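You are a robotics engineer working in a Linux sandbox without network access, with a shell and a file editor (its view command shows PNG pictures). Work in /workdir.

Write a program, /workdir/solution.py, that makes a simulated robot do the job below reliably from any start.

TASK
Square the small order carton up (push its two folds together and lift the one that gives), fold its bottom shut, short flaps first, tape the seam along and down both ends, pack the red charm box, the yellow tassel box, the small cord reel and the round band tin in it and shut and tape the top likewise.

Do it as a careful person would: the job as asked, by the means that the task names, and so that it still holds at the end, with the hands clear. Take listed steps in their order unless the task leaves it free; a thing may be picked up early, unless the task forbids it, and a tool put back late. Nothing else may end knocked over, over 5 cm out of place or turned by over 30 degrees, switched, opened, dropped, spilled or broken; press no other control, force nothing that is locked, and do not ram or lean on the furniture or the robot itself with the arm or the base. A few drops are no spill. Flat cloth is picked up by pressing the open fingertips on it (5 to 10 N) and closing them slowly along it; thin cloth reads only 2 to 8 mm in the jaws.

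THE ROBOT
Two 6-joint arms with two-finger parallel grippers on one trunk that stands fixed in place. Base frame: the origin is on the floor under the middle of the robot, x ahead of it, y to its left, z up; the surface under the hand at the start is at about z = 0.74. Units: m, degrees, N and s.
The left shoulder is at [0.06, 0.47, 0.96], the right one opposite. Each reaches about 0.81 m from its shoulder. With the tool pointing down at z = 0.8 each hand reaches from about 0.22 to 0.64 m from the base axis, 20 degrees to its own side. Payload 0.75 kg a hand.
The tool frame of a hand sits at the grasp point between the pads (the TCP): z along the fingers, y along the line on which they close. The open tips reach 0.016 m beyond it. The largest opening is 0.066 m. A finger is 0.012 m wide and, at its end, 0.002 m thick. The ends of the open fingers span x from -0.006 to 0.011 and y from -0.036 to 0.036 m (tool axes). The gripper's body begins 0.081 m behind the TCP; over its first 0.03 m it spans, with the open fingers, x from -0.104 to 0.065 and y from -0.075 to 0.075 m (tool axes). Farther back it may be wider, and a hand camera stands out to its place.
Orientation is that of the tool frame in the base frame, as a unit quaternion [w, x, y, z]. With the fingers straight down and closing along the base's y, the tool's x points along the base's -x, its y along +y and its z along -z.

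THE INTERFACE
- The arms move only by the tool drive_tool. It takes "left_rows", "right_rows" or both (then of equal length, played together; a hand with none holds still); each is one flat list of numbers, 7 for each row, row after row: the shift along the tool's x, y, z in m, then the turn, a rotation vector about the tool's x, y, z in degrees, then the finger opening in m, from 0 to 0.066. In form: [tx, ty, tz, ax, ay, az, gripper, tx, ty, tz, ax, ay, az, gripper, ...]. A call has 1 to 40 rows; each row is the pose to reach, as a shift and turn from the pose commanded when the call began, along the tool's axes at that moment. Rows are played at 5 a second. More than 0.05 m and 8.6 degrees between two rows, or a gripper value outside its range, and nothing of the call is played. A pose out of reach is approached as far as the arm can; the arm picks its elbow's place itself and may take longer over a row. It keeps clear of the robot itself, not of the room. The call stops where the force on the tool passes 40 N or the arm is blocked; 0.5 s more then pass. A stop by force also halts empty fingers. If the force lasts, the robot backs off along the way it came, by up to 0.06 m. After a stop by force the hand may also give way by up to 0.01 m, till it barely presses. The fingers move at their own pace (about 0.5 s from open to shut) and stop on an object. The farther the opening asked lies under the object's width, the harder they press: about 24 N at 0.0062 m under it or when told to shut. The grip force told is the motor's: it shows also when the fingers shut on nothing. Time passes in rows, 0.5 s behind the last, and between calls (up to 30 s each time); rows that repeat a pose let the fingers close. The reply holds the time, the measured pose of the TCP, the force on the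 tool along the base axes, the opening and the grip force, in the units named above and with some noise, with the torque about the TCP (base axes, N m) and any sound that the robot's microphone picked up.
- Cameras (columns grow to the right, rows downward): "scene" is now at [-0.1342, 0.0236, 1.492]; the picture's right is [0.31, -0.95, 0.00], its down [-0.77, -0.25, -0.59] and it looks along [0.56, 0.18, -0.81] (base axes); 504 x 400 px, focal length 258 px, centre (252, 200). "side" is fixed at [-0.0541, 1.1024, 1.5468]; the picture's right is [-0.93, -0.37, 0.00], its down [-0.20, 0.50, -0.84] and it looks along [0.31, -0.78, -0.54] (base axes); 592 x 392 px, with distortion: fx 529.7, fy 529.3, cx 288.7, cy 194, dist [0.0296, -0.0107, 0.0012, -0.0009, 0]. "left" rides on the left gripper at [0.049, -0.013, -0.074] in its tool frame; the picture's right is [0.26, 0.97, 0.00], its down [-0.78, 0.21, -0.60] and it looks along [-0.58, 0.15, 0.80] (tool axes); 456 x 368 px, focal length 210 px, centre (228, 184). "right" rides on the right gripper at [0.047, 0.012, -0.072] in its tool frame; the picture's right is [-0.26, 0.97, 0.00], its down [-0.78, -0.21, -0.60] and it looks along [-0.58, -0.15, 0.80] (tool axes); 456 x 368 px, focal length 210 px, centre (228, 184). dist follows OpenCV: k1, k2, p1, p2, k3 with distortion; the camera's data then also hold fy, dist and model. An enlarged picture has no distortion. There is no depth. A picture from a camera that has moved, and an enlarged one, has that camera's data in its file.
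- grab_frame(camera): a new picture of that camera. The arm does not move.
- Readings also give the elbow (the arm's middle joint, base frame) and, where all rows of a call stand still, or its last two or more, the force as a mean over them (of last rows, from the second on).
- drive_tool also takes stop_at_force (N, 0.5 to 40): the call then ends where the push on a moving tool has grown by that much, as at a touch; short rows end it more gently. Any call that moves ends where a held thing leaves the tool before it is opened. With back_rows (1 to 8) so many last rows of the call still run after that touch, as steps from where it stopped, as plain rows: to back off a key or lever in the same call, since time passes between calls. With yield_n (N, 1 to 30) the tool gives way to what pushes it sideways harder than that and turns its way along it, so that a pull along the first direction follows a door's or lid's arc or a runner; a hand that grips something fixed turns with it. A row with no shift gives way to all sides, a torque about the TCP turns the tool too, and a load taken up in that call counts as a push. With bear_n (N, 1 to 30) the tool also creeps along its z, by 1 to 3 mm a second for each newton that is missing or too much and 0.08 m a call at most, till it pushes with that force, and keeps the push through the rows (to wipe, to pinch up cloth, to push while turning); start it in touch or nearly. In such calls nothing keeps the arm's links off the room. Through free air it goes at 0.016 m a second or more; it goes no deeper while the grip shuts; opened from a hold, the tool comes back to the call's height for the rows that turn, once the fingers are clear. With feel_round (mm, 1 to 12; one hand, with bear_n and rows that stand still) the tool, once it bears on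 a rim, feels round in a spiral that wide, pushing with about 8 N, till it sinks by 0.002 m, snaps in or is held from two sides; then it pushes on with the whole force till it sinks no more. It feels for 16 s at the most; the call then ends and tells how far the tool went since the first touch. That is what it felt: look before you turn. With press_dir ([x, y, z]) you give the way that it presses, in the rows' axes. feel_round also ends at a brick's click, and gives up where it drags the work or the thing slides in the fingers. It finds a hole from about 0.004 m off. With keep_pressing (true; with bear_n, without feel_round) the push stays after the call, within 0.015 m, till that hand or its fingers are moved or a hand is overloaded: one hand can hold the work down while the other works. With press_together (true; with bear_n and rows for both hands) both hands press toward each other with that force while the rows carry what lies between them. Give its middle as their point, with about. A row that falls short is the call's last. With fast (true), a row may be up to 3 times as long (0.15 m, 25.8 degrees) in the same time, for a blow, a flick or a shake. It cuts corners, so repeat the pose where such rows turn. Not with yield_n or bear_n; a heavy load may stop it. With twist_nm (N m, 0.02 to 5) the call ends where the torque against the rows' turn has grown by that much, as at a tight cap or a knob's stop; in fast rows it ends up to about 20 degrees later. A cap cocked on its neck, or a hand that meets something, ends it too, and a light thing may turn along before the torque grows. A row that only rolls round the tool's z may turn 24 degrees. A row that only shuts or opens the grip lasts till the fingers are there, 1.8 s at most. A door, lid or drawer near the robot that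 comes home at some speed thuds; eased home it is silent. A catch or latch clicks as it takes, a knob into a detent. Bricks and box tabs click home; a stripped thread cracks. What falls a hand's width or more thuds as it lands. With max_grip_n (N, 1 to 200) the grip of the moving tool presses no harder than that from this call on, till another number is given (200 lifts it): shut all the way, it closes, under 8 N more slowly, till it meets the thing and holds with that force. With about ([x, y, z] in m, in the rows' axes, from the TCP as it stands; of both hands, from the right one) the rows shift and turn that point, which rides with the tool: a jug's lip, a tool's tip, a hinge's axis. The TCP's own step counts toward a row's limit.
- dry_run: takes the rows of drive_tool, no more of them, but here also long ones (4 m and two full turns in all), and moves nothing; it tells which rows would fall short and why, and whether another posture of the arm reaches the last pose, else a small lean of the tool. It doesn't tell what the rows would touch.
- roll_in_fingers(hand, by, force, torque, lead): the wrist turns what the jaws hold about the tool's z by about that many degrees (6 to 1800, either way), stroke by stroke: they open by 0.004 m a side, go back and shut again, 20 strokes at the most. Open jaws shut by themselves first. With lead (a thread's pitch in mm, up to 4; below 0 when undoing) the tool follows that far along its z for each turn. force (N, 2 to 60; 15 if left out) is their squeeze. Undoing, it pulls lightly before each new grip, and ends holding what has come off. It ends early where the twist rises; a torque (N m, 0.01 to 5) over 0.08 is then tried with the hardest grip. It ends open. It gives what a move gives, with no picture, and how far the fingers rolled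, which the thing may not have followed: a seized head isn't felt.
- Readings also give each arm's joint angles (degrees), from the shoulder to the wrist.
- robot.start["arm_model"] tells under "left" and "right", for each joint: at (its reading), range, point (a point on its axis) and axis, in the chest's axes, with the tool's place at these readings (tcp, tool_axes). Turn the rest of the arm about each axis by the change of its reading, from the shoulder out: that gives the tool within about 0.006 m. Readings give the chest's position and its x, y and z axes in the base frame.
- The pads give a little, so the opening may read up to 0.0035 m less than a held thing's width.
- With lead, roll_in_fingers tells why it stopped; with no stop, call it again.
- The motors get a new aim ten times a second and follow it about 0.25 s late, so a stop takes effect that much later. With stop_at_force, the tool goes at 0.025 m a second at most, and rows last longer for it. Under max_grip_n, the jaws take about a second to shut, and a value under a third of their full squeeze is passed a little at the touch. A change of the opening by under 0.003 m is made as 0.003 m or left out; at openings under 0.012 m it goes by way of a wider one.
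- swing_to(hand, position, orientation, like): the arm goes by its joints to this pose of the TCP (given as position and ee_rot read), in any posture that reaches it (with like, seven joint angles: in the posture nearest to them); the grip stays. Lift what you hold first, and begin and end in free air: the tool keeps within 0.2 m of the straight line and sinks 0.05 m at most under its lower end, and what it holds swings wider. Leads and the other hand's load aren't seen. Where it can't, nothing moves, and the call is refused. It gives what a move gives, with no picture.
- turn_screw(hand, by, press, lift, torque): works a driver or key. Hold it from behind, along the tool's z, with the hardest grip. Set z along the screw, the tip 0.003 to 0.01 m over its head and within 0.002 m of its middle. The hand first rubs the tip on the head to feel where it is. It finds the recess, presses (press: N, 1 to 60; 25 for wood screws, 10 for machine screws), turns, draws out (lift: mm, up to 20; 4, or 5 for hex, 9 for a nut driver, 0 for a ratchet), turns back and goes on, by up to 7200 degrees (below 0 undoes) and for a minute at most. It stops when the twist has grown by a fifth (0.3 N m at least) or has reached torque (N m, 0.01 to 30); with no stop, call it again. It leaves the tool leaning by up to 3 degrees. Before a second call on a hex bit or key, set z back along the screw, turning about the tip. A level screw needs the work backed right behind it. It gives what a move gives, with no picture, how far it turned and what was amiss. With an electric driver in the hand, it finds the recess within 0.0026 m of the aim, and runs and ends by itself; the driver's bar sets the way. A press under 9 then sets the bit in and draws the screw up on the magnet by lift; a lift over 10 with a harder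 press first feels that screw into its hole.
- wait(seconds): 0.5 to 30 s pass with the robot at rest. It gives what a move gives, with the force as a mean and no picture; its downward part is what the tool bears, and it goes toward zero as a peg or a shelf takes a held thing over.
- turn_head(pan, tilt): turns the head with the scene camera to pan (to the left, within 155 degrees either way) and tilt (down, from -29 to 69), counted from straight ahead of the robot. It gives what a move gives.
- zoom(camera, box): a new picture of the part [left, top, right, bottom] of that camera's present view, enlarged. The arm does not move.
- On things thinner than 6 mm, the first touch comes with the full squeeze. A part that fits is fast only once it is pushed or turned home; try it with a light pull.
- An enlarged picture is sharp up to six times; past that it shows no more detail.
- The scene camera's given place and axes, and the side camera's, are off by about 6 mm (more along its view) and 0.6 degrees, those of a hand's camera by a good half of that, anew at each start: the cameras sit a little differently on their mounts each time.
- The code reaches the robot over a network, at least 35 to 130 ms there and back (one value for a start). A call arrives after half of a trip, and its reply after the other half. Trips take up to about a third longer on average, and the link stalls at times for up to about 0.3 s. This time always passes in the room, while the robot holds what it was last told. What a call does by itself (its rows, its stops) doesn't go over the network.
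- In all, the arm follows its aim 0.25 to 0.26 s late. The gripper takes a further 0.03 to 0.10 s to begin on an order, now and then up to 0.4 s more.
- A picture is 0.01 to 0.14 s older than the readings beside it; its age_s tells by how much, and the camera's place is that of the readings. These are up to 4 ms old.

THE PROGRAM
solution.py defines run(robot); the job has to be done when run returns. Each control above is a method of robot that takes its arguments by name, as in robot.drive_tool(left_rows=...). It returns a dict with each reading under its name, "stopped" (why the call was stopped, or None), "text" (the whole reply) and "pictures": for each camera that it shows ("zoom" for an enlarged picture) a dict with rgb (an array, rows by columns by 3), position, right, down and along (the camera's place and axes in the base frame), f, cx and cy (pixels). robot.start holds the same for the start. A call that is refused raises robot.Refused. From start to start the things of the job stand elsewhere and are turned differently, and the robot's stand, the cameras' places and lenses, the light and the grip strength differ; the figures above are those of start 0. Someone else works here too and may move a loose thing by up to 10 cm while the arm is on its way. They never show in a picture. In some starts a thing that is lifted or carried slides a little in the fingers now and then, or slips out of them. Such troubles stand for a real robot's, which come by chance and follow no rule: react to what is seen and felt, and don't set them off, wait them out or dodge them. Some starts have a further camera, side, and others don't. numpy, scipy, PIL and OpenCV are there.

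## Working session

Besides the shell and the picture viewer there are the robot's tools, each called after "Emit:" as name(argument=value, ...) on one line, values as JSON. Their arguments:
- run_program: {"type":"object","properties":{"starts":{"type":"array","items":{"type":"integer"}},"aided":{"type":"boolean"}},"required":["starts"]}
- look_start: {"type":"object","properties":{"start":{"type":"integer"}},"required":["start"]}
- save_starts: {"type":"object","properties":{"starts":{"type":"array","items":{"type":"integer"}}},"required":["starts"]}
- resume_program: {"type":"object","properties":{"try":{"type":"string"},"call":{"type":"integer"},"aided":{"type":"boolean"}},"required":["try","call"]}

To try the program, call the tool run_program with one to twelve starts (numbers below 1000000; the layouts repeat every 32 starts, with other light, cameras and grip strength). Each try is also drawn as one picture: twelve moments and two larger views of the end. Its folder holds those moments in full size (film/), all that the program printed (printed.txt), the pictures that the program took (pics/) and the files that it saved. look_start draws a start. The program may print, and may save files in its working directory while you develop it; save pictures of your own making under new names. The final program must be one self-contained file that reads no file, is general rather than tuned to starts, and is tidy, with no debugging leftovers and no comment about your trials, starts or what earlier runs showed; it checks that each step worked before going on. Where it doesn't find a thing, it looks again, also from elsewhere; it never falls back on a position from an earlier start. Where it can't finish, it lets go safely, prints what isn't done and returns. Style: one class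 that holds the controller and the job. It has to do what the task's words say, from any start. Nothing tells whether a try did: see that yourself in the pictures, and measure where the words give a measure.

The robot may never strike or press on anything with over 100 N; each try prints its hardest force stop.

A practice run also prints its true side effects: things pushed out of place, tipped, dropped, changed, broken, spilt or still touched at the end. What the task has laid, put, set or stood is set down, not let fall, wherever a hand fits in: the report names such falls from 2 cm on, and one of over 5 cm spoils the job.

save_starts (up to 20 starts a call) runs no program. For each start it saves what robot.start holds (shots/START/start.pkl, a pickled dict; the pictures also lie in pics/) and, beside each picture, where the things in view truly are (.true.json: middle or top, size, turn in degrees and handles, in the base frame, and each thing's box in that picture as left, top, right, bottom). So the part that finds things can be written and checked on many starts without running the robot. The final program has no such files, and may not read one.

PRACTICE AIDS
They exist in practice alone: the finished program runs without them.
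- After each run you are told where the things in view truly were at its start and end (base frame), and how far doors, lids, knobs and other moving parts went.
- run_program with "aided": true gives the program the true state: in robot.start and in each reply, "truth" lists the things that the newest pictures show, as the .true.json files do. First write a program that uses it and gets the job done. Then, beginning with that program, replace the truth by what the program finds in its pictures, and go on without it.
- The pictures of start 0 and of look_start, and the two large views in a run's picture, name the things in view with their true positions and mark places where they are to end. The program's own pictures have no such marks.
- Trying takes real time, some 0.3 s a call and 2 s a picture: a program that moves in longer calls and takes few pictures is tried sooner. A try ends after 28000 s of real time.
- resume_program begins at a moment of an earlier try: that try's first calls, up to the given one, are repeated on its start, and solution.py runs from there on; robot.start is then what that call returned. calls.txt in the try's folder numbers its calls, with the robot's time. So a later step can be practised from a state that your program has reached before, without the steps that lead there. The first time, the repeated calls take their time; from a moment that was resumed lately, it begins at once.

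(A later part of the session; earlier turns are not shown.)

```bash
cd /workdir && cat src/job.py
```

```text
DOWN = aim(0, 0, 180)
FOLD = 0.205  # half the length of the flat carton
END, WALL = 0.122, 0.0868  # half the outer length and width of the squared carton
RIM = {'bottom': 0.927, 'top': 0.843}  # height of the walls' upper edge, by the side that is up
FOLDING = vec(0.385, 0.025, 0), 100.0  # where the carton stands, and its yaw
TURNING = vec(0.376, -0.095, 0), 100.0
TAPING = (vec(0.372, -0.122, 0), 142.5), (vec(0.374, -0.11, 0), 143.5), (vec(0.376, -0.098, 0), 145.0), (vec(0.38, -0.085, 0), 148.0)
RED, YELLOW, REEL, TIN, GUN = 'red charm box', 'yellow tassel box', 'small cord reel', 'round band tin', 'tape gun'
SIZE = {RED: vec(0.11, 0.052, 0.036), YELLOW: vec(0.125, 0.045, 0.032), REEL: vec(0.054, 0.054, 0.038),
        TIN: vec(0.054, 0.054, 0.03), GUN: vec(0.307, 0.125, 0.058)}
HAND = {RED: 'left', YELLOW: 'left', REEL: 'right', TIN: 'right', GUN: 'right'}
GIRTH = {RED: 0.052, YELLOW: 0.045, REEL: 0.054, TIN: 0.054, GUN: 0.022}  # where the fingers take it
GRASP_HEIGHT = 0.027
# The tape gun's axes run from handle to roller, to the left and up, as it lies on the table.
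ROLL = vec(0.0345, 0.009, 0)  # from the middle of the gun
ROLLER = vec(0.1415, -0.053, 0)
HANDLE = vec(-0.039, -0.017, 0)
GUN_TOOL = frame(vec(sin(50), 0, -cos(50)), -Y)  # the hand, once the gun has sagged against it
GUN_TCP = vec(-0.19, 0.0353, -0.008)  # from the roller
GUN_LEVEL = 0.77
SHAPE = {**{name: [cuboid((*-SIZE[name][:2] / 2, TABLE), (*SIZE[name][:2] / 2, TABLE + SIZE[name][2]))] for name in (RED, YELLOW)},
         REEL: [drum(0.027, 0.776, 0.778), drum(0.023, 0.742, 0.776), drum(0.027, 0.74, 0.742)], TIN: [drum(0.023, 0.77, 0.77)],
         GUN: [drum(0.0545, 0.746, 0.794, ROLL), drum(0.0125, 0.746, 0.794, ROLLER), cuboid((-0.1535, -0.0275, 0.751), (-0.0315, -0.0065, 0.787)),
               np.array([(x, y, z) for x, y in ((0.083, 0.034), (0.131, -0.059)) for z in (0.746, 0.794)])]}
GUN_PARTS = [(ROLL, turned, vec(0.05, 0.029, 0.025)) for turned in (0, 60, 120)] + [(vec(-0.0925, -0.017, 0), 0, vec(0.061, 0.011, 0.018)),
                                                                                     (vec(0.112, -0.015, 0), -63, vec(0.06, 0.012, 0.025))]
TINT = {RED: ['red'], YELLOW: ['yellow'], REEL: ['white', 'red'], TIN: ['blue'], GUN: ['red', 'orange', 'yellow']}
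LOAD = {name: [(x * (SIZE[name][0] - 0.05) / 2, 0, 0.005, 0.032) for x in (-1, 0, 1)] for name in (RED, YELLOW, REEL, TIN)}
LOAD[GUN] = [(*GUN_TOOL.T @ (vec(x, y, 0) - GUN_TCP), radius) for x, y, radius in ((0, 0, 0.035), (-0.05, 0.02, 0.04), (-0.107, 0.062, 0.06), (-0.28, 0.036, 0.025))]
PACKING = {YELLOW: (0.03, 0.036, 0, 22), RED: (0.03, -0.028, 0, -8), TIN: (0.06, 0.016, 0.035, 14), REEL: (0.0, -0.028, 0.036, 0)}  # u, n, height, lean
PLATFORM = cuboid((-0.1, -0.7, 0.83), (0.186, 0.7, 0.83))
SPRUNG = 53.0  # the angle to which a folded long flap springs back
FLAT = 4.0  # the angle between the walls of the flat carton


def bending(angle):
    """The force that folds a long flap, by its angle."""
    return np.interp(angle, [-30, 0, 10, 35, 60], [3, 6, 9.5, 9.5, 7])


def easel(foot, right, left):
    """The box round a board that leans back from its foot at this x."""
    return vec(foot, (right + left) / 2, TABLE) + turn(Y, 14) @ (0.15, 0, 0.1), turn(Y, 14), vec(0.15, (left - right) / 2, 0.2)


class Job:
    """Squares, shuts, tapes and packs the carton. Its axes are u, along it to the left, and n, across it and away."""

    def __init__(self, robot):
        self.robot, self.now = robot, robot.start
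        self.sent, self.goal, self.lead, self.strain = {}, {}, {}, {}
        self.offset = {hand: (np.zeros(3), np.eye(3)) for hand in HANDS}
        self.error = {hand: np.zeros(3) for hand in HANDS}
        for hand in HANDS:
            self.rebase(hand)
        self.gap = {hand: OPEN for hand in HANDS}
        self.held = {hand: None for hand in HANDS}
        self.miss = {}  # how far, in its own axes, a hand was found to lie from where it reads
        self.failures = 0  # of the present step
        self.pressing = False  # whether the left hand keeps the flaps shut
        self.mount = {camera: np.zeros(6) for camera in ('scene', *HANDS)}
        self.stance, self.centre, self.yaw = 'lying', vec(0.42, 0, TABLE), 90.0
        self.skew, self.flaps = FLAT, (0, 0, 0)  # the angles of the walls, and of the near, far and short flaps
        self.things = {}  # middle and yaw of what lies on the table
        self.leaflet = easel(0.6, -0.45, 0.35)
        self.edge, self.wall = 0.22, -0.6  # x of the table's near edge, and y of the wall on its right
        self.taping, self.gun_tcp, self.gun_rest = TAPING[0], GUN_TCP, None
        self.drift = -0.006 * heading(self.taping[1] - 90)  # by which the roller strays from its readings between the far end and the near one
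#CTRL
    def obstacles(self):
        boxes = [block((0.15, -1, 0), (1.2, 1, TABLE)), block((-0.4, -0.7, 0), (0.18, 0.7, 0.83)), self.leaflet,
                 block((0.6, 0.25, 0.7), (0.9, 0.65, 0.88)), block((-0.5, -1.5, 0), (1.2, self.wall, 2))]
        near, far, short = self.flaps
        half = np.abs(carton(self.stance, self.skew, min(near, SPRUNG) or -6, min(far, SPRUNG), short) - TABLE * Z).max((0, 1))
        boxes.append((vec(*self.centre[:2], TABLE), turn(Z, self.yaw), half))
        return boxes + [(middle, turn(Z, yaw), SIZE[name] / 2) for name, (middle, yaw) in self.things.items()]

    def both(self, ways, **options):
        """Moves both hands through a list of (left, right) waypoints."""
        return self.go(left=[w[0] for w in ways], right=[w[1] for w in ways], **options)

    def off_goal(self, hand):
        return self.pose(hand)[0] - self.goal[hand].p

    def free_hands(self):
        return [hand for hand in HANDS if not self.held[hand] and not (hand == 'left' and self.pressing)]

    def park(self, *hands):
        for hand in hands:
            home = Way(vec(0.33, 0.4 * SIDE[hand], 1.12), DOWN)
            if norm(self.goal[hand].p - home.p) > 0.01:
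                self.travel(hand, home)

    def at(self, along, across, up=0.0):
        return self.centre + heading(self.yaw) * along + heading(self.yaw - 90) * across + Z * up

    def approach(self, ways):
        """Brings both hands to the waypoints that a function gives for the carton, following it if it has been moved."""
        for _ in range(3):
            for hand, way in zip(HANDS, ways()):
                self.travel(hand, way)
            before = self.centre, self.yaw, self.skew
            if not self.sight_carton() or norm(self.centre - before[0]) < 0.015 and abs(self.yaw - before[1]) < 5:
                self.centre, self.yaw, self.skew = before
                return
        raise Trouble('the carton does not stay where it is')

    def retreat(self):
        """Lets go of everything: puts back what the hands hold, and draws them back along their fingers."""
        self.pressing, ways = False, {}
        for hand in HANDS:
            p, R = self.pose(hand)
            if not self.held[hand] and self.width(hand) > self.gap[hand] + 0.006:
                self.grip(hand, OPEN)
            if self.clearance(hand, self.joints(hand), self.obstacles())[0] < 0.02:
                ways[hand] = Way(p, R), Way(p + (0.1 * Z if self.held[hand] else 0.03 * Z - 0.06 * R[:, 2]), R)
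        if ways:
            self.go(step=0.015, **ways)
        self.park(*self.free_hands())
        for hand in HANDS:
            if self.held[hand]:
                self.put_back(hand)
                self.park(hand)

    def attempt(self, what, step):
        """Does a step; where it fails, the hands let go and it begins anew, a little differently each time."""
        for left, self.failures in zip(range(7, -1, -1), (0, 1, 2, 3, 4, 1, 2, 3)):
            try:
                if self.failures:
                    self.retreat()
                if self.failures and self.things:
                    self.find_carton()
                return step()
            except Trouble as trouble:
                self.note('trouble', str(trouble))
                if not left:
                    raise
                print(f'Trying again to {what}, because {trouble}.')
#SEE
    # ---------------------------------------------------------------- squaring

    def pusher(self, tip, tilt, force=None):
        """The left fingertips, side by side against the left fold."""
        cant = (0, 3, -3, 0, 5)[self.failures]  # both tips have to get down to the lower layer
        return tip_at(tip, turn(Z, self.yaw - 90) @ turn(Y, cant) @ turn(X, -tilt) @ frame(-Z, X), 0.04, force)

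    def lifter(self, tip, swivel, tilt, force=None):
        """The lower right fingertip against the right fold; unswivelled, the upper one reaches over the carton."""
        R = turn(heading(self.yaw - 90), 2.5 * sin(swivel) * (self.failures > 0)) @ turn(Z, self.yaw - 90 + swivel) @ turn(X, tilt) @ DOWN
        return Way(tip - TIP * R[:, 2] + R[:, 1] * OPEN / 2 + heading(self.yaw) * 0.008 * sin(swivel), R, OPEN, force, tip)

    def lifter_tip(self):
        return self.tip('right') - self.pose('right')[1][:, 1] * OPEN / 2

    def touch_table(self, hand, tip):
        """Lowers a hand till it bears on the table; returns the height that its fingertip then reads."""
        for _ in range(2):
            self.press(hand, 5, rows=12)
            self.note('touch', tip()[2])
            if tip()[2] < TABLE + 0.012:
                return tip()[2]
        raise Trouble(f'the {hand} hand did not get down to the table')

    def flatten(self):
        """Presses a half open carton flat again."""
        def on_top(up, force=0.0):
            return tip_at(self.at(-0.02, 0, up), aim(azimuth(self.centre - shoulder(hand)), 20, 180), OPEN, -force * Z)

        hand = 'left' if self.centre[1] > 0.02 else 'right'
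        self.travel(hand, on_top(0.05 + 0.173 * sin(self.skew)))
        self.go(step=0.012, **{hand: on_top(0.014, 6)})
        self.call('wait', seconds=12)
        self.go(**{hand: on_top(0.12)})
        self.skew = FLAT
        self.find_carton()

    def square(self):
        """Pushes the folds together, lifts the right one and bends the walls past square, so that they spring back to it."""
        def beside(up):
            return self.pusher(self.at(FOLD + 0.02, 0, up), 12), self.lifter(self.at(-FOLD - 0.018, 0, up), swivel, 22)

        if self.failures and self.skew < 8:
            self.sight_carton([(self.yaw, FLAT), (self.yaw, 18)])
        if self.skew > 70:
            return
        if self.skew > 8:
            self.flatten()
        if self.failures:
            self.make_room()
        swivel = next((s for s in range(-85, -45, 4) if 0 < posture('right', *self.lifter(self.at(0.03 - FOLD, 0), s, 22)[:2])[5] < 166), -45)
        self.approach(partial(beside, 0.08))
        self.both([beside(0.05), beside(0.02)], step=0.012)
        self.settle(*HANDS)
        ground = self.touch_table('left', partial(self.tip, 'left')), self.touch_table('right', self.lifter_tip)
        u, yaw = heading(self.yaw), self.yaw
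        fence, ram = self.goal['left']._replace(at=self.tip('left')), moved(self.goal['right'], 0.003 * Z)  # a fingertip that drags digs in
        self.both([(fence, ram)] + [(fence._replace(force=-push * u - 7 * Z), tip_at(ram.p + TIP * ram.R[:, 2] + 0.04 * u, ram.R, None, push * u))
                                    for push in range(0, 14, 2)], step=0.005, hold=3)
        left, right = (vec(*tip[:2], height) for tip, height in zip((self.tip('left'), self.lifter_tip() + 0.008 * u), ground))
        self.note('folds', (left - self.centre) @ u, (right - self.centre) @ u, ground)
        if abs((left - right) @ u - 2 * FOLD - 0.008) > 0.022:
            raise Trouble('the fingertips missed the folds')
        nearest = self.centre[0] - 0.135 * abs(sin(yaw)) - FOLD * abs(cos(yaw))
        if nearest < 0.188:
            shift, tips = (0.215 - nearest) * X, (fence.at + 0.003 * Z, self.goal['right'].at)
            self.both([(tip_at(tips[0] + s, fence.R, None, -9 * u), tip_at(tips[1] + s, ram.R, None, 9 * u)) for s in (0, shift)], step=0.01, hold=2)
            self.centre = self.centre + shift
            raise Trouble("the carton lay too far under the robot's platform to open")
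        slide, more = np.clip((left - 0.125 * u)[1] - 0.01, 0, 0.18), 0.0

        def opened(angle):
            """Once the left wall is steep, the left fingertips leave the table and the carton slides to the right."""
            shift = u * np.interp(angle, [56, 70], [0, -slide])
            rise = np.interp(angle, [44, 56, 70], [0, 0.008, 0.014])
            across, down = unit(vec(0.24 + 0.17 * cos(angle), 0.17 * sin(angle)))
            push = min(22 + self.failures, 3.4 / (sin(angle) * across - cos(angle) * down)) + more
            fold = right + shift + u * 0.17 * (1 - cos(angle)) + Z * (0.17 * sin(angle) + np.interp(angle, [40, 85], [0.002, -0.018]))
            return (self.pusher(left + shift + rise * (Z - 0.3 * u), np.interp(angle, [30, 48, 85], [12, 16, 42]), -push * across * u + Z * np.interp(angle, [17, 44], [-7, 0])),
                    self.lifter(fold, np.interp(angle, [25, 70], [swivel, 0]), np.interp(angle, [60, 85], [22, 30]), push * (across * u - down * Z)))

        def open_by(*angles):
            """Returns by how much the hands stay farther apart than they should."""
            self.both([opened(a) for a in angles], step=0.012, hold=1)
            self.note('opened', angles[-1], more)
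            lag = (self.off_goal('left') - self.off_goal('right')) @ u
            if abs(lag) > 0.035:
                raise Trouble('a fingertip slipped off its fold')
            return lag

        open_by(0.1, 0.2, 0.5, 1, 2, 4, 8, 12, 17, 22, 25)
        shut = self.sight_carton([(yaw, 25), (yaw, FLAT)], slope=0.175) and self.skew < 12
        self.yaw = yaw
        if shut:
            open_by(17, 8, 1)
            raise Trouble('the fold did not give')
        lag = open_by(30, 37, 44, 50, 56)
        for angles in ((63, 70), (78, 85), (85,), (85,)):
            more = np.clip(more + 170 * lag, -1.5, 7)
            lag = open_by(*angles)
        self.press('right', 12, keep_pressing=True)
        self.go(step=0.02, left=[moved(self.goal['left'], shift) for shift in (0.02 * u + 0.015 * Z, 0.12 * u + 0.2 * Z - 0.06 * X)])
        self.rebase('right')
        corner = self.lifter_tip() + 0.005 * u
        height = corner[2] - TABLE - 0.002

        def leaning(angle, up):
            tip = corner - u * height * cos(angle) + Z * (height * (sin(angle) - 1) + up)
            return self.lifter(tip, 0, np.interp(angle, [114, 140], [30, 35]), None if up else Z * np.interp(angle, [96, 114, 125], [-15, -10, -5]))

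        self.centre, self.skew = vec(*(left - (slide + 0.12) * u)[:2], TABLE), 86
        self.go(step=0.01, hold=1, right=[leaning(a, 0) for a in (92, 96, 102, 108, 114, 122, 130, 139)])
        self.note('leaning')
        self.call('wait', seconds=10)
        self.go(step=0.015, right=[leaning(a, 0.01) for a in range(130, 60, -10)] + [moved(leaning(70, 0.05), -0.05 * u)])
< truncated lines 257-512 >
...tions, key=worth if like is None else lambda way: np.trace(way.R.T @ like.R))

    def hover(self, name, height):
        """Brings a hand to just above a thing, led by its own camera; returns the waypoint for taking it."""
        hand = HAND[name]
        for _ in range(5):
            self.find(name)
            middle, way = self.things[name][0], self.grasp(name)
            self.travel(hand, moved(way, (height + 0.04) * Z))
            for _ in range(2):
                seen, before, way = self.sight(name, hand), way, self.grasp(name, like=way)
                if not seen or norm(way.p - before.p) > 0.025 or norm(rotvec(way.R.T @ before.R)) > 15:
                    break
                self.go(**{hand: moved(way, height * Z)})
                self.settle(hand, tolerance=0.0015)
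            else:
                self.miss[hand] = (middle - self.things[name][0]) @ way.R
                return way
        raise Trouble(f'the {name} is not where it was seen')

    def pick(self, name, lift):
        hand, way = HAND[name], self.hover(name, 0.06 if name == GUN else 0.045)
        if self.lower([{hand: moved(way, -back * way.R[:, 2])} for back in np.linspace(0.045, 0, 6)]):
            raise Trouble(f'a finger landed on something beside the {name}')
        self.settle(hand, tolerance=0.004)
        self.note('at', name)
        self.grip(hand, 0.0, max_grip_n=14 if name == GUN else 12)
        self.call('wait', seconds=1)
        self.note('gripped', name)
        self.held[hand] = Held(name, Way(way.p, way.R), self.things.pop(name))
        self.check_hold(hand)
        self.go(step=0.02, hold=3, **{hand: Way(way.p + lift * Z, way.R)})
        if name == GUN:  # held lightly till now, it has sagged against the hand
            self.grip(hand, 0.0, max_grip_n=200)
        if self.width(hand) > GIRTH[name] + 0.006:
            raise Trouble(f'the {name} sits askew in the hand')

    def put_down(self, hand, way, place, lift):
        """Lowers the held thing onto the table, lets go of it and lifts the hand."""
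        name = self.held[hand].name
        self.go(step=0.012, hold=2, **{hand: moved(way, (0.002 if name == GUN else -0.002) * Z)})
        self.things[name], self.held[hand] = place, None
        self.grip(hand, 0.05 if name == GUN else OPEN)
        self.go(step=0.02, **{hand: moved(way, lift * Z)})

    def put_back(self, hand):
        name, way, place = self.held[hand]
        self.travel(hand, moved(way, (0.17 if name == GUN else 0.08) * Z))
        self.put_down(hand, way, place, 0.1)

    def free_room(self, name, middle):
        """How far a thing at this place would keep from the room that the work needs, and from the other things."""
        length, width, _ = SIZE[name]
        points = middle + np.outer(np.linspace(-1, 1, 3) * (length - width) / 2, heading(self.things[name][1]))
        radius = width / 2 * (1 if length == width else 1.3)
        needed = [(vec(*place[:2], TABLE), turn(Z, yaw), vec(END + 0.03, WALL + 0.03, 1))
                  for place, yaw in (FOLDING, TURNING, self.taping, (self.taping[0], 100), (self.taping[0], 125))]
        needed += [(self.at(side * FOLD, 0), turn(Z, self.yaw), vec(*room, 1)) for side, room in ((1, (0.047, 0.045)), (-1, (0.04, 0.03)))]
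        others = [(m, turn(Z, yaw), SIZE[other] / 2) for other, (m, yaw) in self.things.items() if other != name]
        gun, gun_yaw = self.things[GUN]
        others += [(self.centre, turn(Z, self.yaw), vec(FOLD - 0.015, 0.125, 1)), (gun + turn(Z, gun_yaw) @ HANDLE, turn(Z, gun_yaw), vec(0.1, 0.07, 1)),
                   (self.leaflet[0], self.leaflet[1], self.leaflet[2] + 0.02)]
        return [min(box_distance(points, box).min() for box in boxes) - radius for boxes in (needed, others)]

    def make_room(self):
        """Chooses where to tape, and moves aside what lies at the folds or where the carton is to stand."""
        def room(place, yaw):
            gun, gun_yaw = self.things[GUN]
            roll = box_distance(gun + turn(Z, gun_yaw) @ ROLL, (place + TABLE * Z, turn(Z, yaw), vec(END, WALL, 1))) - 0.055
            return min(0.015, roll, box_distance(place + 0.9 * Z - 0.27 * heading(yaw), self.leaflet))

        self.taping = max(TAPING, key=lambda choice: room(*choice))
        for name in PACKING:
            if self.failures:
                self.find(name)
            middle, yaw = self.things[name]
            if self.free_room(name, middle)[0] >= 0:
                continue
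            hand = HAND[name]
            places = [vec(x, y, middle[2]) for x in np.arange(self.edge + 0.05, 0.6, 0.01) for y in np.arange(0.1, 0.52, 0.01) * SIDE[hand]
                      if 0.27 < norm(vec(x, y) - shoulder(hand)[:2]) < 0.57]
            place = max(places, key=lambda p: min(0, *(self.free_room(name, p) - vec(0.012, 0.03))) - 0.02 * norm(p - middle))
            there = self.grasp(name, place)
            self.note('aside', name, middle, place)
            self.pick(name, 0.06)
            taken = self.held[hand].way.R
            there = Way(there.p, turn(Z, azimuth(there.R[:, 2]) - azimuth(taken[:, 2])) @ taken if hand == 'right' else taken)
            self.travel(hand, moved(there, 0.06 * Z))
            self.put_down(hand, there, (place, yaw), 0.08)
            self.park(hand)
            self.find(name)

    def pack(self, name):
        """The boxes go side by side at the left end, and the round things on top of them."""
        hand, (along, across, base, lean) = HAND[name], PACKING[name]
        if self.failures and not self.search(name) and self.lies_inside(name):
            self.things.pop(name, None)
            return
        self.park(OTHER[hand])
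        self.pick(name, 0.08)
        self.find_carton()
        taken = self.held[hand].way.R
        for more in (0, 4, 8, 12, 16):  # a stretched arm has to slant the hand
            R = turn(heading(self.yaw), -lean) @ aim(self.yaw + 180 * (hand == 'left'), more - np.degrees(np.arctan2(taken[2, 0], -taken[2, 2])), 180)
            way = Way(self.at(along, across, -0.0955 + base + GRASP_HEIGHT + SIZE[name][1] / 2 * sin(abs(lean))) - R @ self.miss[hand] * (0.6, 0.6, 0), R)
            above = moved(way, 0.19 * Z - 0.015 * heading(self.yaw - 90))
            if min(slack(posture(hand, w.p, R)) for w in (way, above)) > -1:
                break
        self.travel(hand, above)
        self.go(step=0.02, **{hand: moved(way, 0.04 * Z)})
        self.settle(hand)
        self.lower([{hand: moved(way, up * Z)} for up in np.linspace(0.03, -0.002, 4)])
        self.note('placed', name)
        self.held[hand] = None
        self.grip(hand, min(OPEN, SIZE[name][1] + 0.012))
        self.go(step=0.015, **{hand: [moved(way, 0.04 * Z), above]})
        self.park(hand)
        if not self.lies_inside(name):
            raise Trouble(f'the {name} is not to be seen in the carton')

    def lies_inside(self, name):
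        """Whether a thing's colour shows through the carton's open top."""
        opening = [self.at(along, across) for along in np.arange(-0.108, 0.11, 0.004) for across in np.arange(-0.08, 0.06, 0.004)]
        shown = sample(self.look(self.centre, 0.2), TINT[name][0], np.array(opening)).sum()
        self.note('taped', [shown])
        return shown > 20

    # ---------------------------------------------------------------- taping

    def roller_at(self, along, up, lean, force=(0, 0)):
        """The gun with its roller in the plane of the seam, leaning toward u and pushing with a force along u and up."""
        u = heading(self.yaw)
        nose, side = -Z * cos(lean) - u * sin(lean), np.cross(Z, u)
        cant = np.degrees((self.gun_tcp - GUN_TCP)[2] / GUN_TCP[0])  # a roller that bears on its edge twists the gun in the grip
        G = np.column_stack([nose, np.cross(side, nose), side]) @ turn(Y, np.interp(lean, [9, 54], [cant, 0]))
        share = np.interp(along, [-END, END], [0, 0.65]) + np.interp(lean, [9, 54], [0, 0.35])
        roller = self.at(along, (0.002, 0.002, 0.011, -0.008, 0.002)[self.failures], up) - share * self.drift
        return Way(roller + G @ self.gun_tcp, G @ GUN_TOOL, 0.0, force[0] * u + force[1] * Z, roller)

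    def roll(self, *poses, **options):
        self.go(step=0.01, hold=1, right=[self.roller_at(*pose) for pose in poses], **options)
        self.note('roll', poses[-1][:2])

    def roll_on_wall(self, side, lean, heights):
        """Feels for the near (side 1) or far (-1) end wall with the roller, and rolls over it."""
        force = -side * (8.5 + 0.6 * self.failures), 0
        self.settle('right')
        self.roll(*[(side * (END + 0.004), heights[0], lean)] * 2, (side * (END + 0.012), heights[0], lean, force))
        p, R = self.pose('right')
        along = side * (END + 0.012) + (p - R @ GUN_TOOL.T @ self.gun_tcp - self.goal['right'].at) @ heading(self.yaw)
        self.roll(*[(along, up, lean, force) for up in heights])

    def lay_tape(self):
        """Lays the tape up the far end, along the seam and down the near end, then draws the gun away to part it."""
        def feasible(side, lean):
            """Whether the arm gets there, and is not too stretched to bear the gun."""
            q = posture('right', *self.roller_at(side * (END + 0.02), -0.02, lean)[:2])
            reach = norm((links('right', q)[1] - shoulder('right'))[:2])
            return slack(q) >= 4 and reach < 0.545 and self.clearance('right', q, [self.leaflet])[0] > -0.015

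        def stray():
            """How far the roller is from where it was taken to be."""
            self.settle('right')
            seen, G = self.find_roller(), self.pose('right')[1] @ GUN_TOOL.T
            return None if seen is None else (seen - G @ (GUN_TCP - self.gun_tcp), G)

        self.gun_tcp = GUN_TCP
        self.travel('right', self.roller_at(-0.15, 0.04, 5))
        if not (seen := stray()):
            raise Trouble('the tape gun does not lie in the hand as it should')
        self.gun_tcp = GUN_TCP - seen[0] @ seen[1]
        lean = next(filter(partial(feasible, -1), range(-35, -12, 3)), -12)  # the farther the gun leans out, the harder the grip lets it press
        self.note('lean', lean)
        self.go(right=[self.roller_at(-0.152, 0, lean / 2), self.roller_at(-0.15, -0.06, lean)])
        self.roll_on_wall(-1, lean, (-0.06, -0.012))
        self.roll((-0.132, 0.004, 0.8 * lean, (5, 0)), (-0.134, 0.02, lean / 2, (2, 0)), (-0.13, 0.04, 3), (-0.106, 0.036, 3))
        self.settle('right')
        self.roll((-0.106, 0.008, 0))
        self.roll(*[(-0.106, 0.008, 0)] * 7, (-0.025, 0.008, 0), bearing=-7.5 * Z)
        edge = tip_at(self.at(0, 0.075, 0.003), aim(-88, 38, 180), 0.0, -12 * Z)
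        self.go(left=moved(self.goal['left'], 0.05 * Z + 0.02 * heading(self.yaw)))
        self.travel('left', moved(edge, 0.035 * Z))
        self.go(step=0.01, hold=1, left=edge)
        self.roll(*[(along, 0.008, lean) for along, lean in [(-0.03, 0)] * 7 + [(0.03, 7), (0.132, 9)]], bearing=-7.5 * Z)
        lean = next(filter(partial(feasible, 1), range(66 if self.stance == 'bottom' else 62, 54, -2)), 54)  # it also keeps the blade off the wall
        self.note('lean', lean)
        self.roll((0.138, 0.022, 25), (0.148, 0.012, lean), (0.155, -0.015, lean))
        if seen := stray():
            self.drift = seen[0]
        self.roll((0.15, -0.03, lean))
        middle = tip_at(self.at(-0.01, 0.008, 0.003), aim(-88, 38, 180), 0.0, -18 * Z)
        self.go(step=0.012, hold=1, left=[moved(edge, 0.025 * Z), moved(middle, 0.025 * Z), middle])
        self.roll_on_wall(1, lean, (-0.03, -0.006, -0.062))
        self.roll((0.15, -0.04, lean - 2), (0.155, 0.025, 48))
        self.go(left=[moved(middle, 0.03 * Z), moved(edge, 0.06 * Z)])
        self.roll((0.13, 0.1, 24))

    def tape_shows(self, view, points):
        """Whether the card is redder, or gleams, in part of a line across each of these points."""
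        steps = np.outer(np.linspace(-0.055, 0.055, 34), heading(self.yaw - 90))
        contrasts = []
        for line in np.array(points)[:, None] + steps:
            card = line[~sample(view, 'grey', line) | sample(view, 'white', line)]
            contrasts.append(len(card) > 20 and max(np.ptp(np.percentile(sample(view, channel, card), (25, 80))) / least
                                                    for channel, least in (('warmth', 0.045), ('light', 0.12))))
        self.note('taped', np.array(contrasts, float) * 10)
        return min(contrasts) > 1

    def check_tape(self):
        """The head looks at the seam and the near end, and the right hand at the far end."""
        seam = [self.at(along, 0) for along in np.linspace(-0.108, 0.108, 10)]
        if not self.tape_shows(self.look(self.centre, 0.2), seam + [self.at(END, 0, -depth) for depth in (0.012, 0.025, 0.038)]):
            raise Trouble('the tape does not cover the seam and the near end')
        self.travel('right', Way(self.at(-END - 0.05, 0, 0.03), aim(self.yaw, 0, 180), OPEN))
        view = self.picture('right')
        self.park('right')
        if not self.tape_shows(view, [self.at(-END, 0, -depth) for depth in (0.02, 0.032)]):
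            raise Trouble('the tape does not run down the far end')

    def seal(self):
        self.slide(*self.taping)
        self.hold_flaps_shut()
        self.pick(GUN, 0.17)
        if not self.gun_rest or not self.failures and norm(self.held['right'].place[0] - self.gun_rest.place[0]) > 0.04:
            self.gun_rest = self.held['right']
        self.held['right'] = self.gun_rest
        self.flaps = 90, 90, 92
        self.find_carton()
        self.lay_tape()
        self.pressing = False
        self.park('left')
        self.put_back('right')
        self.park('right')
        self.find_carton()
        self.check_tape()

    # ---------------------------------------------------------------- the job

    def plan(self):
        def shutting(side):
            return [(f'fold the short {side} flaps', self.fold_short_flaps), (f'fold the near {side} flap', self.fold_near_flap),
                    (f'fold the far {side} flap', self.fold_far_flap), (f'tape the {side}', self.seal)]

        return [('find the things', self.survey), ('make room', self.make_room), ('square the carton', self.square),
                ('stand the carton up', self.stand_up), *shutting('bottom'), ('turn the carton over', self.turn_over),
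                ('open the top wide', self.flare_near_flap), *[(f'pack the {name}', partial(self.pack, name)) for name in PACKING], *shutting('top')]

    def run(self):
        steps = self.plan()
        try:
            while steps:
                self.attempt(*steps[0])
                steps.pop(0)
        except Trouble as trouble:
            print(f'Stopped because {trouble}. Not done: {"; ".join(what for what, _ in steps)}.')
            with suppress(Trouble):
                self.retreat()
```

```bash
cd /workdir && cat src/ctrl.py
```

```text
    # ---------------------------------------------------------------- readings and moves

    def call(self, name, **arguments):
        try:
            reply = getattr(self.robot, name)(**arguments)
        except self.robot.Refused as refusal:
            raise Trouble(f'the robot refused {name}: {refusal}') from None
        if 'left_position' in reply:
            self.now = reply
        return reply

    def pose(self, hand):
        w, x, y, z = self.now[hand + '_ee_rot']
        return self.error[hand] + self.now[hand + '_position'], Rotation.from_quat([x, y, z, w]).as_matrix()

    def joints(self, hand):
        return posture(hand, *self.pose(hand))

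    def force(self, hand):
        return vec(*self.now[hand + '_force'])

    def width(self, hand):
        return self.now[hand + '_finger_gap']

    def tip(self, hand):
        p, R = self.pose(hand)
        return p + TIP * R[:, 2]

    def rebase(self, hand):
        """Takes the measured pose as the one aimed at, as the robot does after a stop."""
        self.sent[hand] = self.pose(hand)
        self.goal[hand] = Way(*self.pose(hand))
        self.lead[hand], self.strain[hand] = np.zeros(6), np.zeros(6)

    def correct(self, hand, error):
        """Takes a hand to be this far from where it reads, till it next travels."""
        change, self.error[hand] = error - self.error[hand], error
        self.sent[hand], self.goal[hand] = (self.sent[hand][0] + change, self.sent[hand][1]), moved(self.goal[hand], change)

    def anchor(self, hand):
        """Books what a free hand is off its goal as an offset, which later moves make up for."""
        (p, R), goal = self.pose(hand), self.goal[hand]
        p0, R0 = forward(hand, posture(hand, goal.p, goal.R) + self.lead[hand])
        self.offset[hand] = self.sent[hand][0] - p0 + goal.p - p, goal.R @ R.T @ self.sent[hand][1] @ R0.T

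    def command(self, hand, before, q, strain):
        """The pose to command so that the arm gets from one posture to the next against friction and load."""
        change = q - before
        self.lead[hand] = np.clip(self.lead[hand] + 4 * change, -DRAG, DRAG)
        p, R = forward(hand, q + self.lead[hand] + strain)
        return p + self.offset[hand][0], self.offset[hand][1] @ R

    def subdivided(self, rows):
        """The rows, with more put in where a step is longer than the robot takes."""
        fine = []
        for last, row in zip([self.sent, *rows], rows):
            parts = int(max(max(norm(row[h][0] - last[h][0]) / 0.048, norm(rotvec(last[h][1].T @ row[h][1])) / 8.3) for h in row)) + 1
            fine += [{h: (*between(last[h], row[h], (k + 1) / parts), row[h][2]) for h in row} for k in range(parts)]
        return fine

    def play(self, tracks, bearing=None, **options):
        """Plays equally long lists of (position, orientation, opening); returns whether it got to their end."""
        rows = [dict(zip(tracks, row)) for row in zip(*tracks.values())]
        while rows:
            rows = self.subdivided(rows)
            count = 1
            while count < min(40, len(rows)) and all(norm(rotvec(self.sent[h][1].T @ rows[count][h][1])) < 150 for h in tracks):
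                count += 1
            part, rows, lists = rows[:count], rows[count:], {}
            for h in tracks:
                p0, R0 = self.sent[h]
                lists[h + '_rows'] = [round(float(v), 5) for p, R, gap in (row[h] for row in part)
                                      for v in (*(R0.T @ (p - p0)), *rotvec(R0.T @ R), np.clip(gap, 0, OPEN))]
                if bearing is not None:
                    options.update(bear_n=norm(bearing), press_dir=list(R0.T @ unit(bearing)))
            reply = self.call('drive_tool', **lists, **options)
            followed = bearing is None and 'out of reach' not in reply['text']  # otherwise the robot aims at where it is
            for h in tracks:
                self.sent[h], self.gap[h] = part[-1][h][:2] if followed else self.pose(h), part[-1][h][2]
                if reply['stopped']:
                    self.rebase(h)
            why = (reply['stopped'] or '').split(';')[0]
            for h in tracks:
                self.check_hold(h, 'held thing' in why and f'{h} hand' in why)
            if 'held thing' in why:
                return False
            if why:
                raise Trouble(why)
        return True

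    def check_hold(self, hand, gone=False):
        """Gives a thing up for lost if it has left the hand; it is then looked for from where it was taken."""
        if self.held[hand]:
            name, _, place = self.held[hand]
            if gone or self.width(hand) < GIRTH[name] - 0.008:
                self.things[name], self.held[hand], self.gap[hand] = place, None, self.width(hand)
                raise Trouble(f'the {name} is not in the hand')

    def go(self, step=0.03, hold=0, left=None, right=None, **options):
        """Moves one hand or both in straight lines through waypoints, by about step per row."""
        ways = {h: [w] if isinstance(w, Way) else list(w) for h, w in (('left', left), ('right', right)) if w}
        tracks = {h: [] for h in ways}
        at = {h: posture(h, *self.goal[h][:2]) for h in ways}
        for k in range(max(map(len, ways.values()))):
            to = {h: w[min(k, len(w) - 1)] for h, w in ways.items()}
            count = int(max(max(norm(to[h].p - self.goal[h].p) / step, norm(rotvec(self.goal[h].R.T @ to[h].R)) / 6.5) for h in ways) - 1e-3) + 1
            for h, way in to.items():
                strain = np.zeros(6)
                if way.force is not None:
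                    q = posture(h, way.p, way.R)
                    strain = np.degrees(torques(h, q, way.force, way.at) / STIFFNESS)
                    strain *= MOST_STRAIN / max(MOST_STRAIN, norm(forward(h, q + strain)[0] - way.p))
                gap = (tracks[h][-1][2] if tracks[h] else self.gap[h]) if way.gap is None else way.gap
                for s in np.arange(1, count + 1) / count:
                    q = posture(h, *between(self.goal[h], way, s))
                    q = np.clip(at[h] + wrap(q - at[h]), LOWEST - vec(2, 5, 4, 3, 12, 2), HIGHEST + 1)
                    tracks[h].append((*self.command(h, at[h], q, self.strain[h] + s * (strain - self.strain[h])), gap))
                    at[h] = q
                self.goal[h], self.strain[h] = way, strain
        return self.play({h: t + t[-1:] * hold for h, t in tracks.items()}, **options)

    def settle(self, *hands, tolerance=0.002):
        """Brings free hands exactly to their goals."""
        for _ in range(2):
            off = [h for h in hands if norm(self.pose(h)[0] - self.goal[h].p) > tolerance]
            for h in off:
                self.anchor(h)
            if off:
                self.go(**{h: self.goal[h] for h in off})

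    def lower(self, steps):
        """Goes down through short steps, each a waypoint by hand, till a hand bears on something; returns how many were not finished."""
        for done, step in enumerate(steps):
            self.go(step=0.01, hold=1, **step)
            if max(self.off_goal(hand)[2] for hand in step) > 0.011:
                return len(steps) - done
        return 0

    def grip(self, hand, gap, **options):
        goal = self.goal[hand]
        return self.go(hold=2, **{hand: goal._replace(gap=gap)}, **options)

    def press(self, hand, force, rows=7, **options):
        """Creeps down till the hand bears on something with this force."""
        self.go(hold=rows, bearing=-force * Z, **{hand: self.goal[hand]}, **options)
        self.rebase(hand)

    def travel(self, hand, way):
        """Moves a free hand to a waypoint by its joints, round whatever is in the way."""
        end = posture(hand, way.p, way.R)
        if slack(end) < -3:
            raise Trouble(f'the {hand} hand cannot reach its place')
        if way.gap is not None:
            self.gap[hand] = way.gap
        self.correct(hand, np.zeros(3))
        if self.now[hand + '_joint angles'][5] < 0:
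            self.unflip(hand)
        start = posture(hand, *self.goal[hand][:2])
        chain = self.route(hand, start, end, 0.035) or self.route(hand, start, end, 0.012)
        if chain is None:
            raise Trouble(f'the {hand} hand has no free way')
        track = []
        for a, b in zip(chain, chain[1:]):
            p, R = forward(hand, np.linspace(a, b, 21))
            speed = max(np.linalg.norm(np.diff(p, axis=0), axis=1).max() / 0.038, np.abs(b - a).max() / 200,
                        np.linalg.norm(rotvec(R[:-1].transpose(0, 2, 1) @ R[1:]), axis=1).max() / 7)
            qs = np.linspace(a, b, int(20 * speed) + 2)
            track += [(*self.command(hand, q0, q1, 0), self.gap[hand]) for q0, q1 in zip(qs, qs[1:])]
        self.goal[hand], self.strain[hand] = Way(way.p, way.R), np.zeros(6)
        self.play({hand: track + track[-1:]})
        self.anchor(hand)

    def unflip(self, hand):
        """Brings a wrist that has bent through straight back to its usual side."""
        p, R = self.pose(hand)
        p = vec(*p[:2], max(p[2], 1.0))
        self.go(**{hand: Way(p, R)})
        like = np.insert(posture(hand, p, DOWN) * np.where([1, 0, 0, 1, 0, 1], -SIDE[hand], 1), 2, 0)
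        self.call('swing_to', hand=hand, position=list(p), orientation=[0, 0, 1, 0], like=list(like))
        self.rebase(hand)

    def balls(self, hand):
        return np.vstack([hand_shape(self.gap[hand]), *(LOAD[self.held[hand].name] if self.held[hand] else [])])

    def clearance(self, hand, qs, boxes):
        """How far each of these postures keeps from the boxes and from the other arm."""
        centres, radii = arm_shape(hand, qs, self.balls(hand))
        others, sizes = arm_shape(OTHER[hand], self.joints(OTHER[hand]), self.balls(OTHER[hand]))
        apart = (np.linalg.norm(centres[:, :, None] - others[0], axis=-1) - sizes).min(-1)
        for box in boxes:
            apart = np.minimum(apart, box_distance(centres, box))
        return (apart - radii).min(-1)

    def route(self, hand, start, end, margin):
        """The shortest chain of postures found from start to end that keeps clear of everything."""
        boxes = self.obstacles()
        ends = [(forward(hand, q), min(margin, self.clearance(hand, q, boxes)[0]) - 0.003) for q in (start, end)]

        def free(chain):
            qs = np.vstack([np.linspace(a, b, int(np.abs(b - a).max() / 3) + 2) for a, b in zip(chain, chain[1:])])
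            gone = np.cumsum(np.abs(np.diff(qs, axis=0, prepend=qs[:1])) @ vec(8, 8, 6, 2, 3, 2) / 1000)
            need = np.minimum(margin, np.minimum(ends[0][1] + 0.1 * gone, ends[1][1] + 0.1 * (gone[-1] - gone)))
            reach = np.linalg.norm((links(hand, qs)[1] - shoulder(hand))[:, :2], axis=1)
            return reach.min() >= min(0.14, reach[0], reach[-1]) - 0.01 and (self.clearance(hand, qs, boxes) >= need).all()

        def length(chain):
            return sum(np.max(np.abs(b - a) * vec(1.5, 1.5, 1.5, 1, 1, 1)) for a, b in zip(chain, chain[1:]))

        def near(p, R, size):
            away = unit(shoulder(hand) - p) * rng.random() + Z * rng.random() - R[:, 2] * rng.random() + 0.4 * rng.normal(size=3)
            return posture(hand, p + size * rng.random() * unit(away), R)

        if free([start, end]):
            return [start, end]
        rng, best = np.random.default_rng(0), None
        for attempt in range(1500):
            if best and attempt > 250:
                break
            size = 0.15 + 0.25 * rng.random()
            vias = [near(*pose, size) for pose, _ in ends]
            middle = (vias[0] + vias[1]) / 2 + rng.normal(size=6) * vec(20, 15, 15, 15, 15, 15) + vec(15 * SIDE[hand], -15, 0, 0, 0, 0)
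            vias = [vias[:1], vias[1:], vias, [middle], [vias[0], middle, vias[1]]][attempt % 5]
            chain = [start, *vias, end]
            if min(map(slack, vias)) >= 0 and (not best or length(chain) < length(best)) and free(chain):
                best = chain
        return best
```

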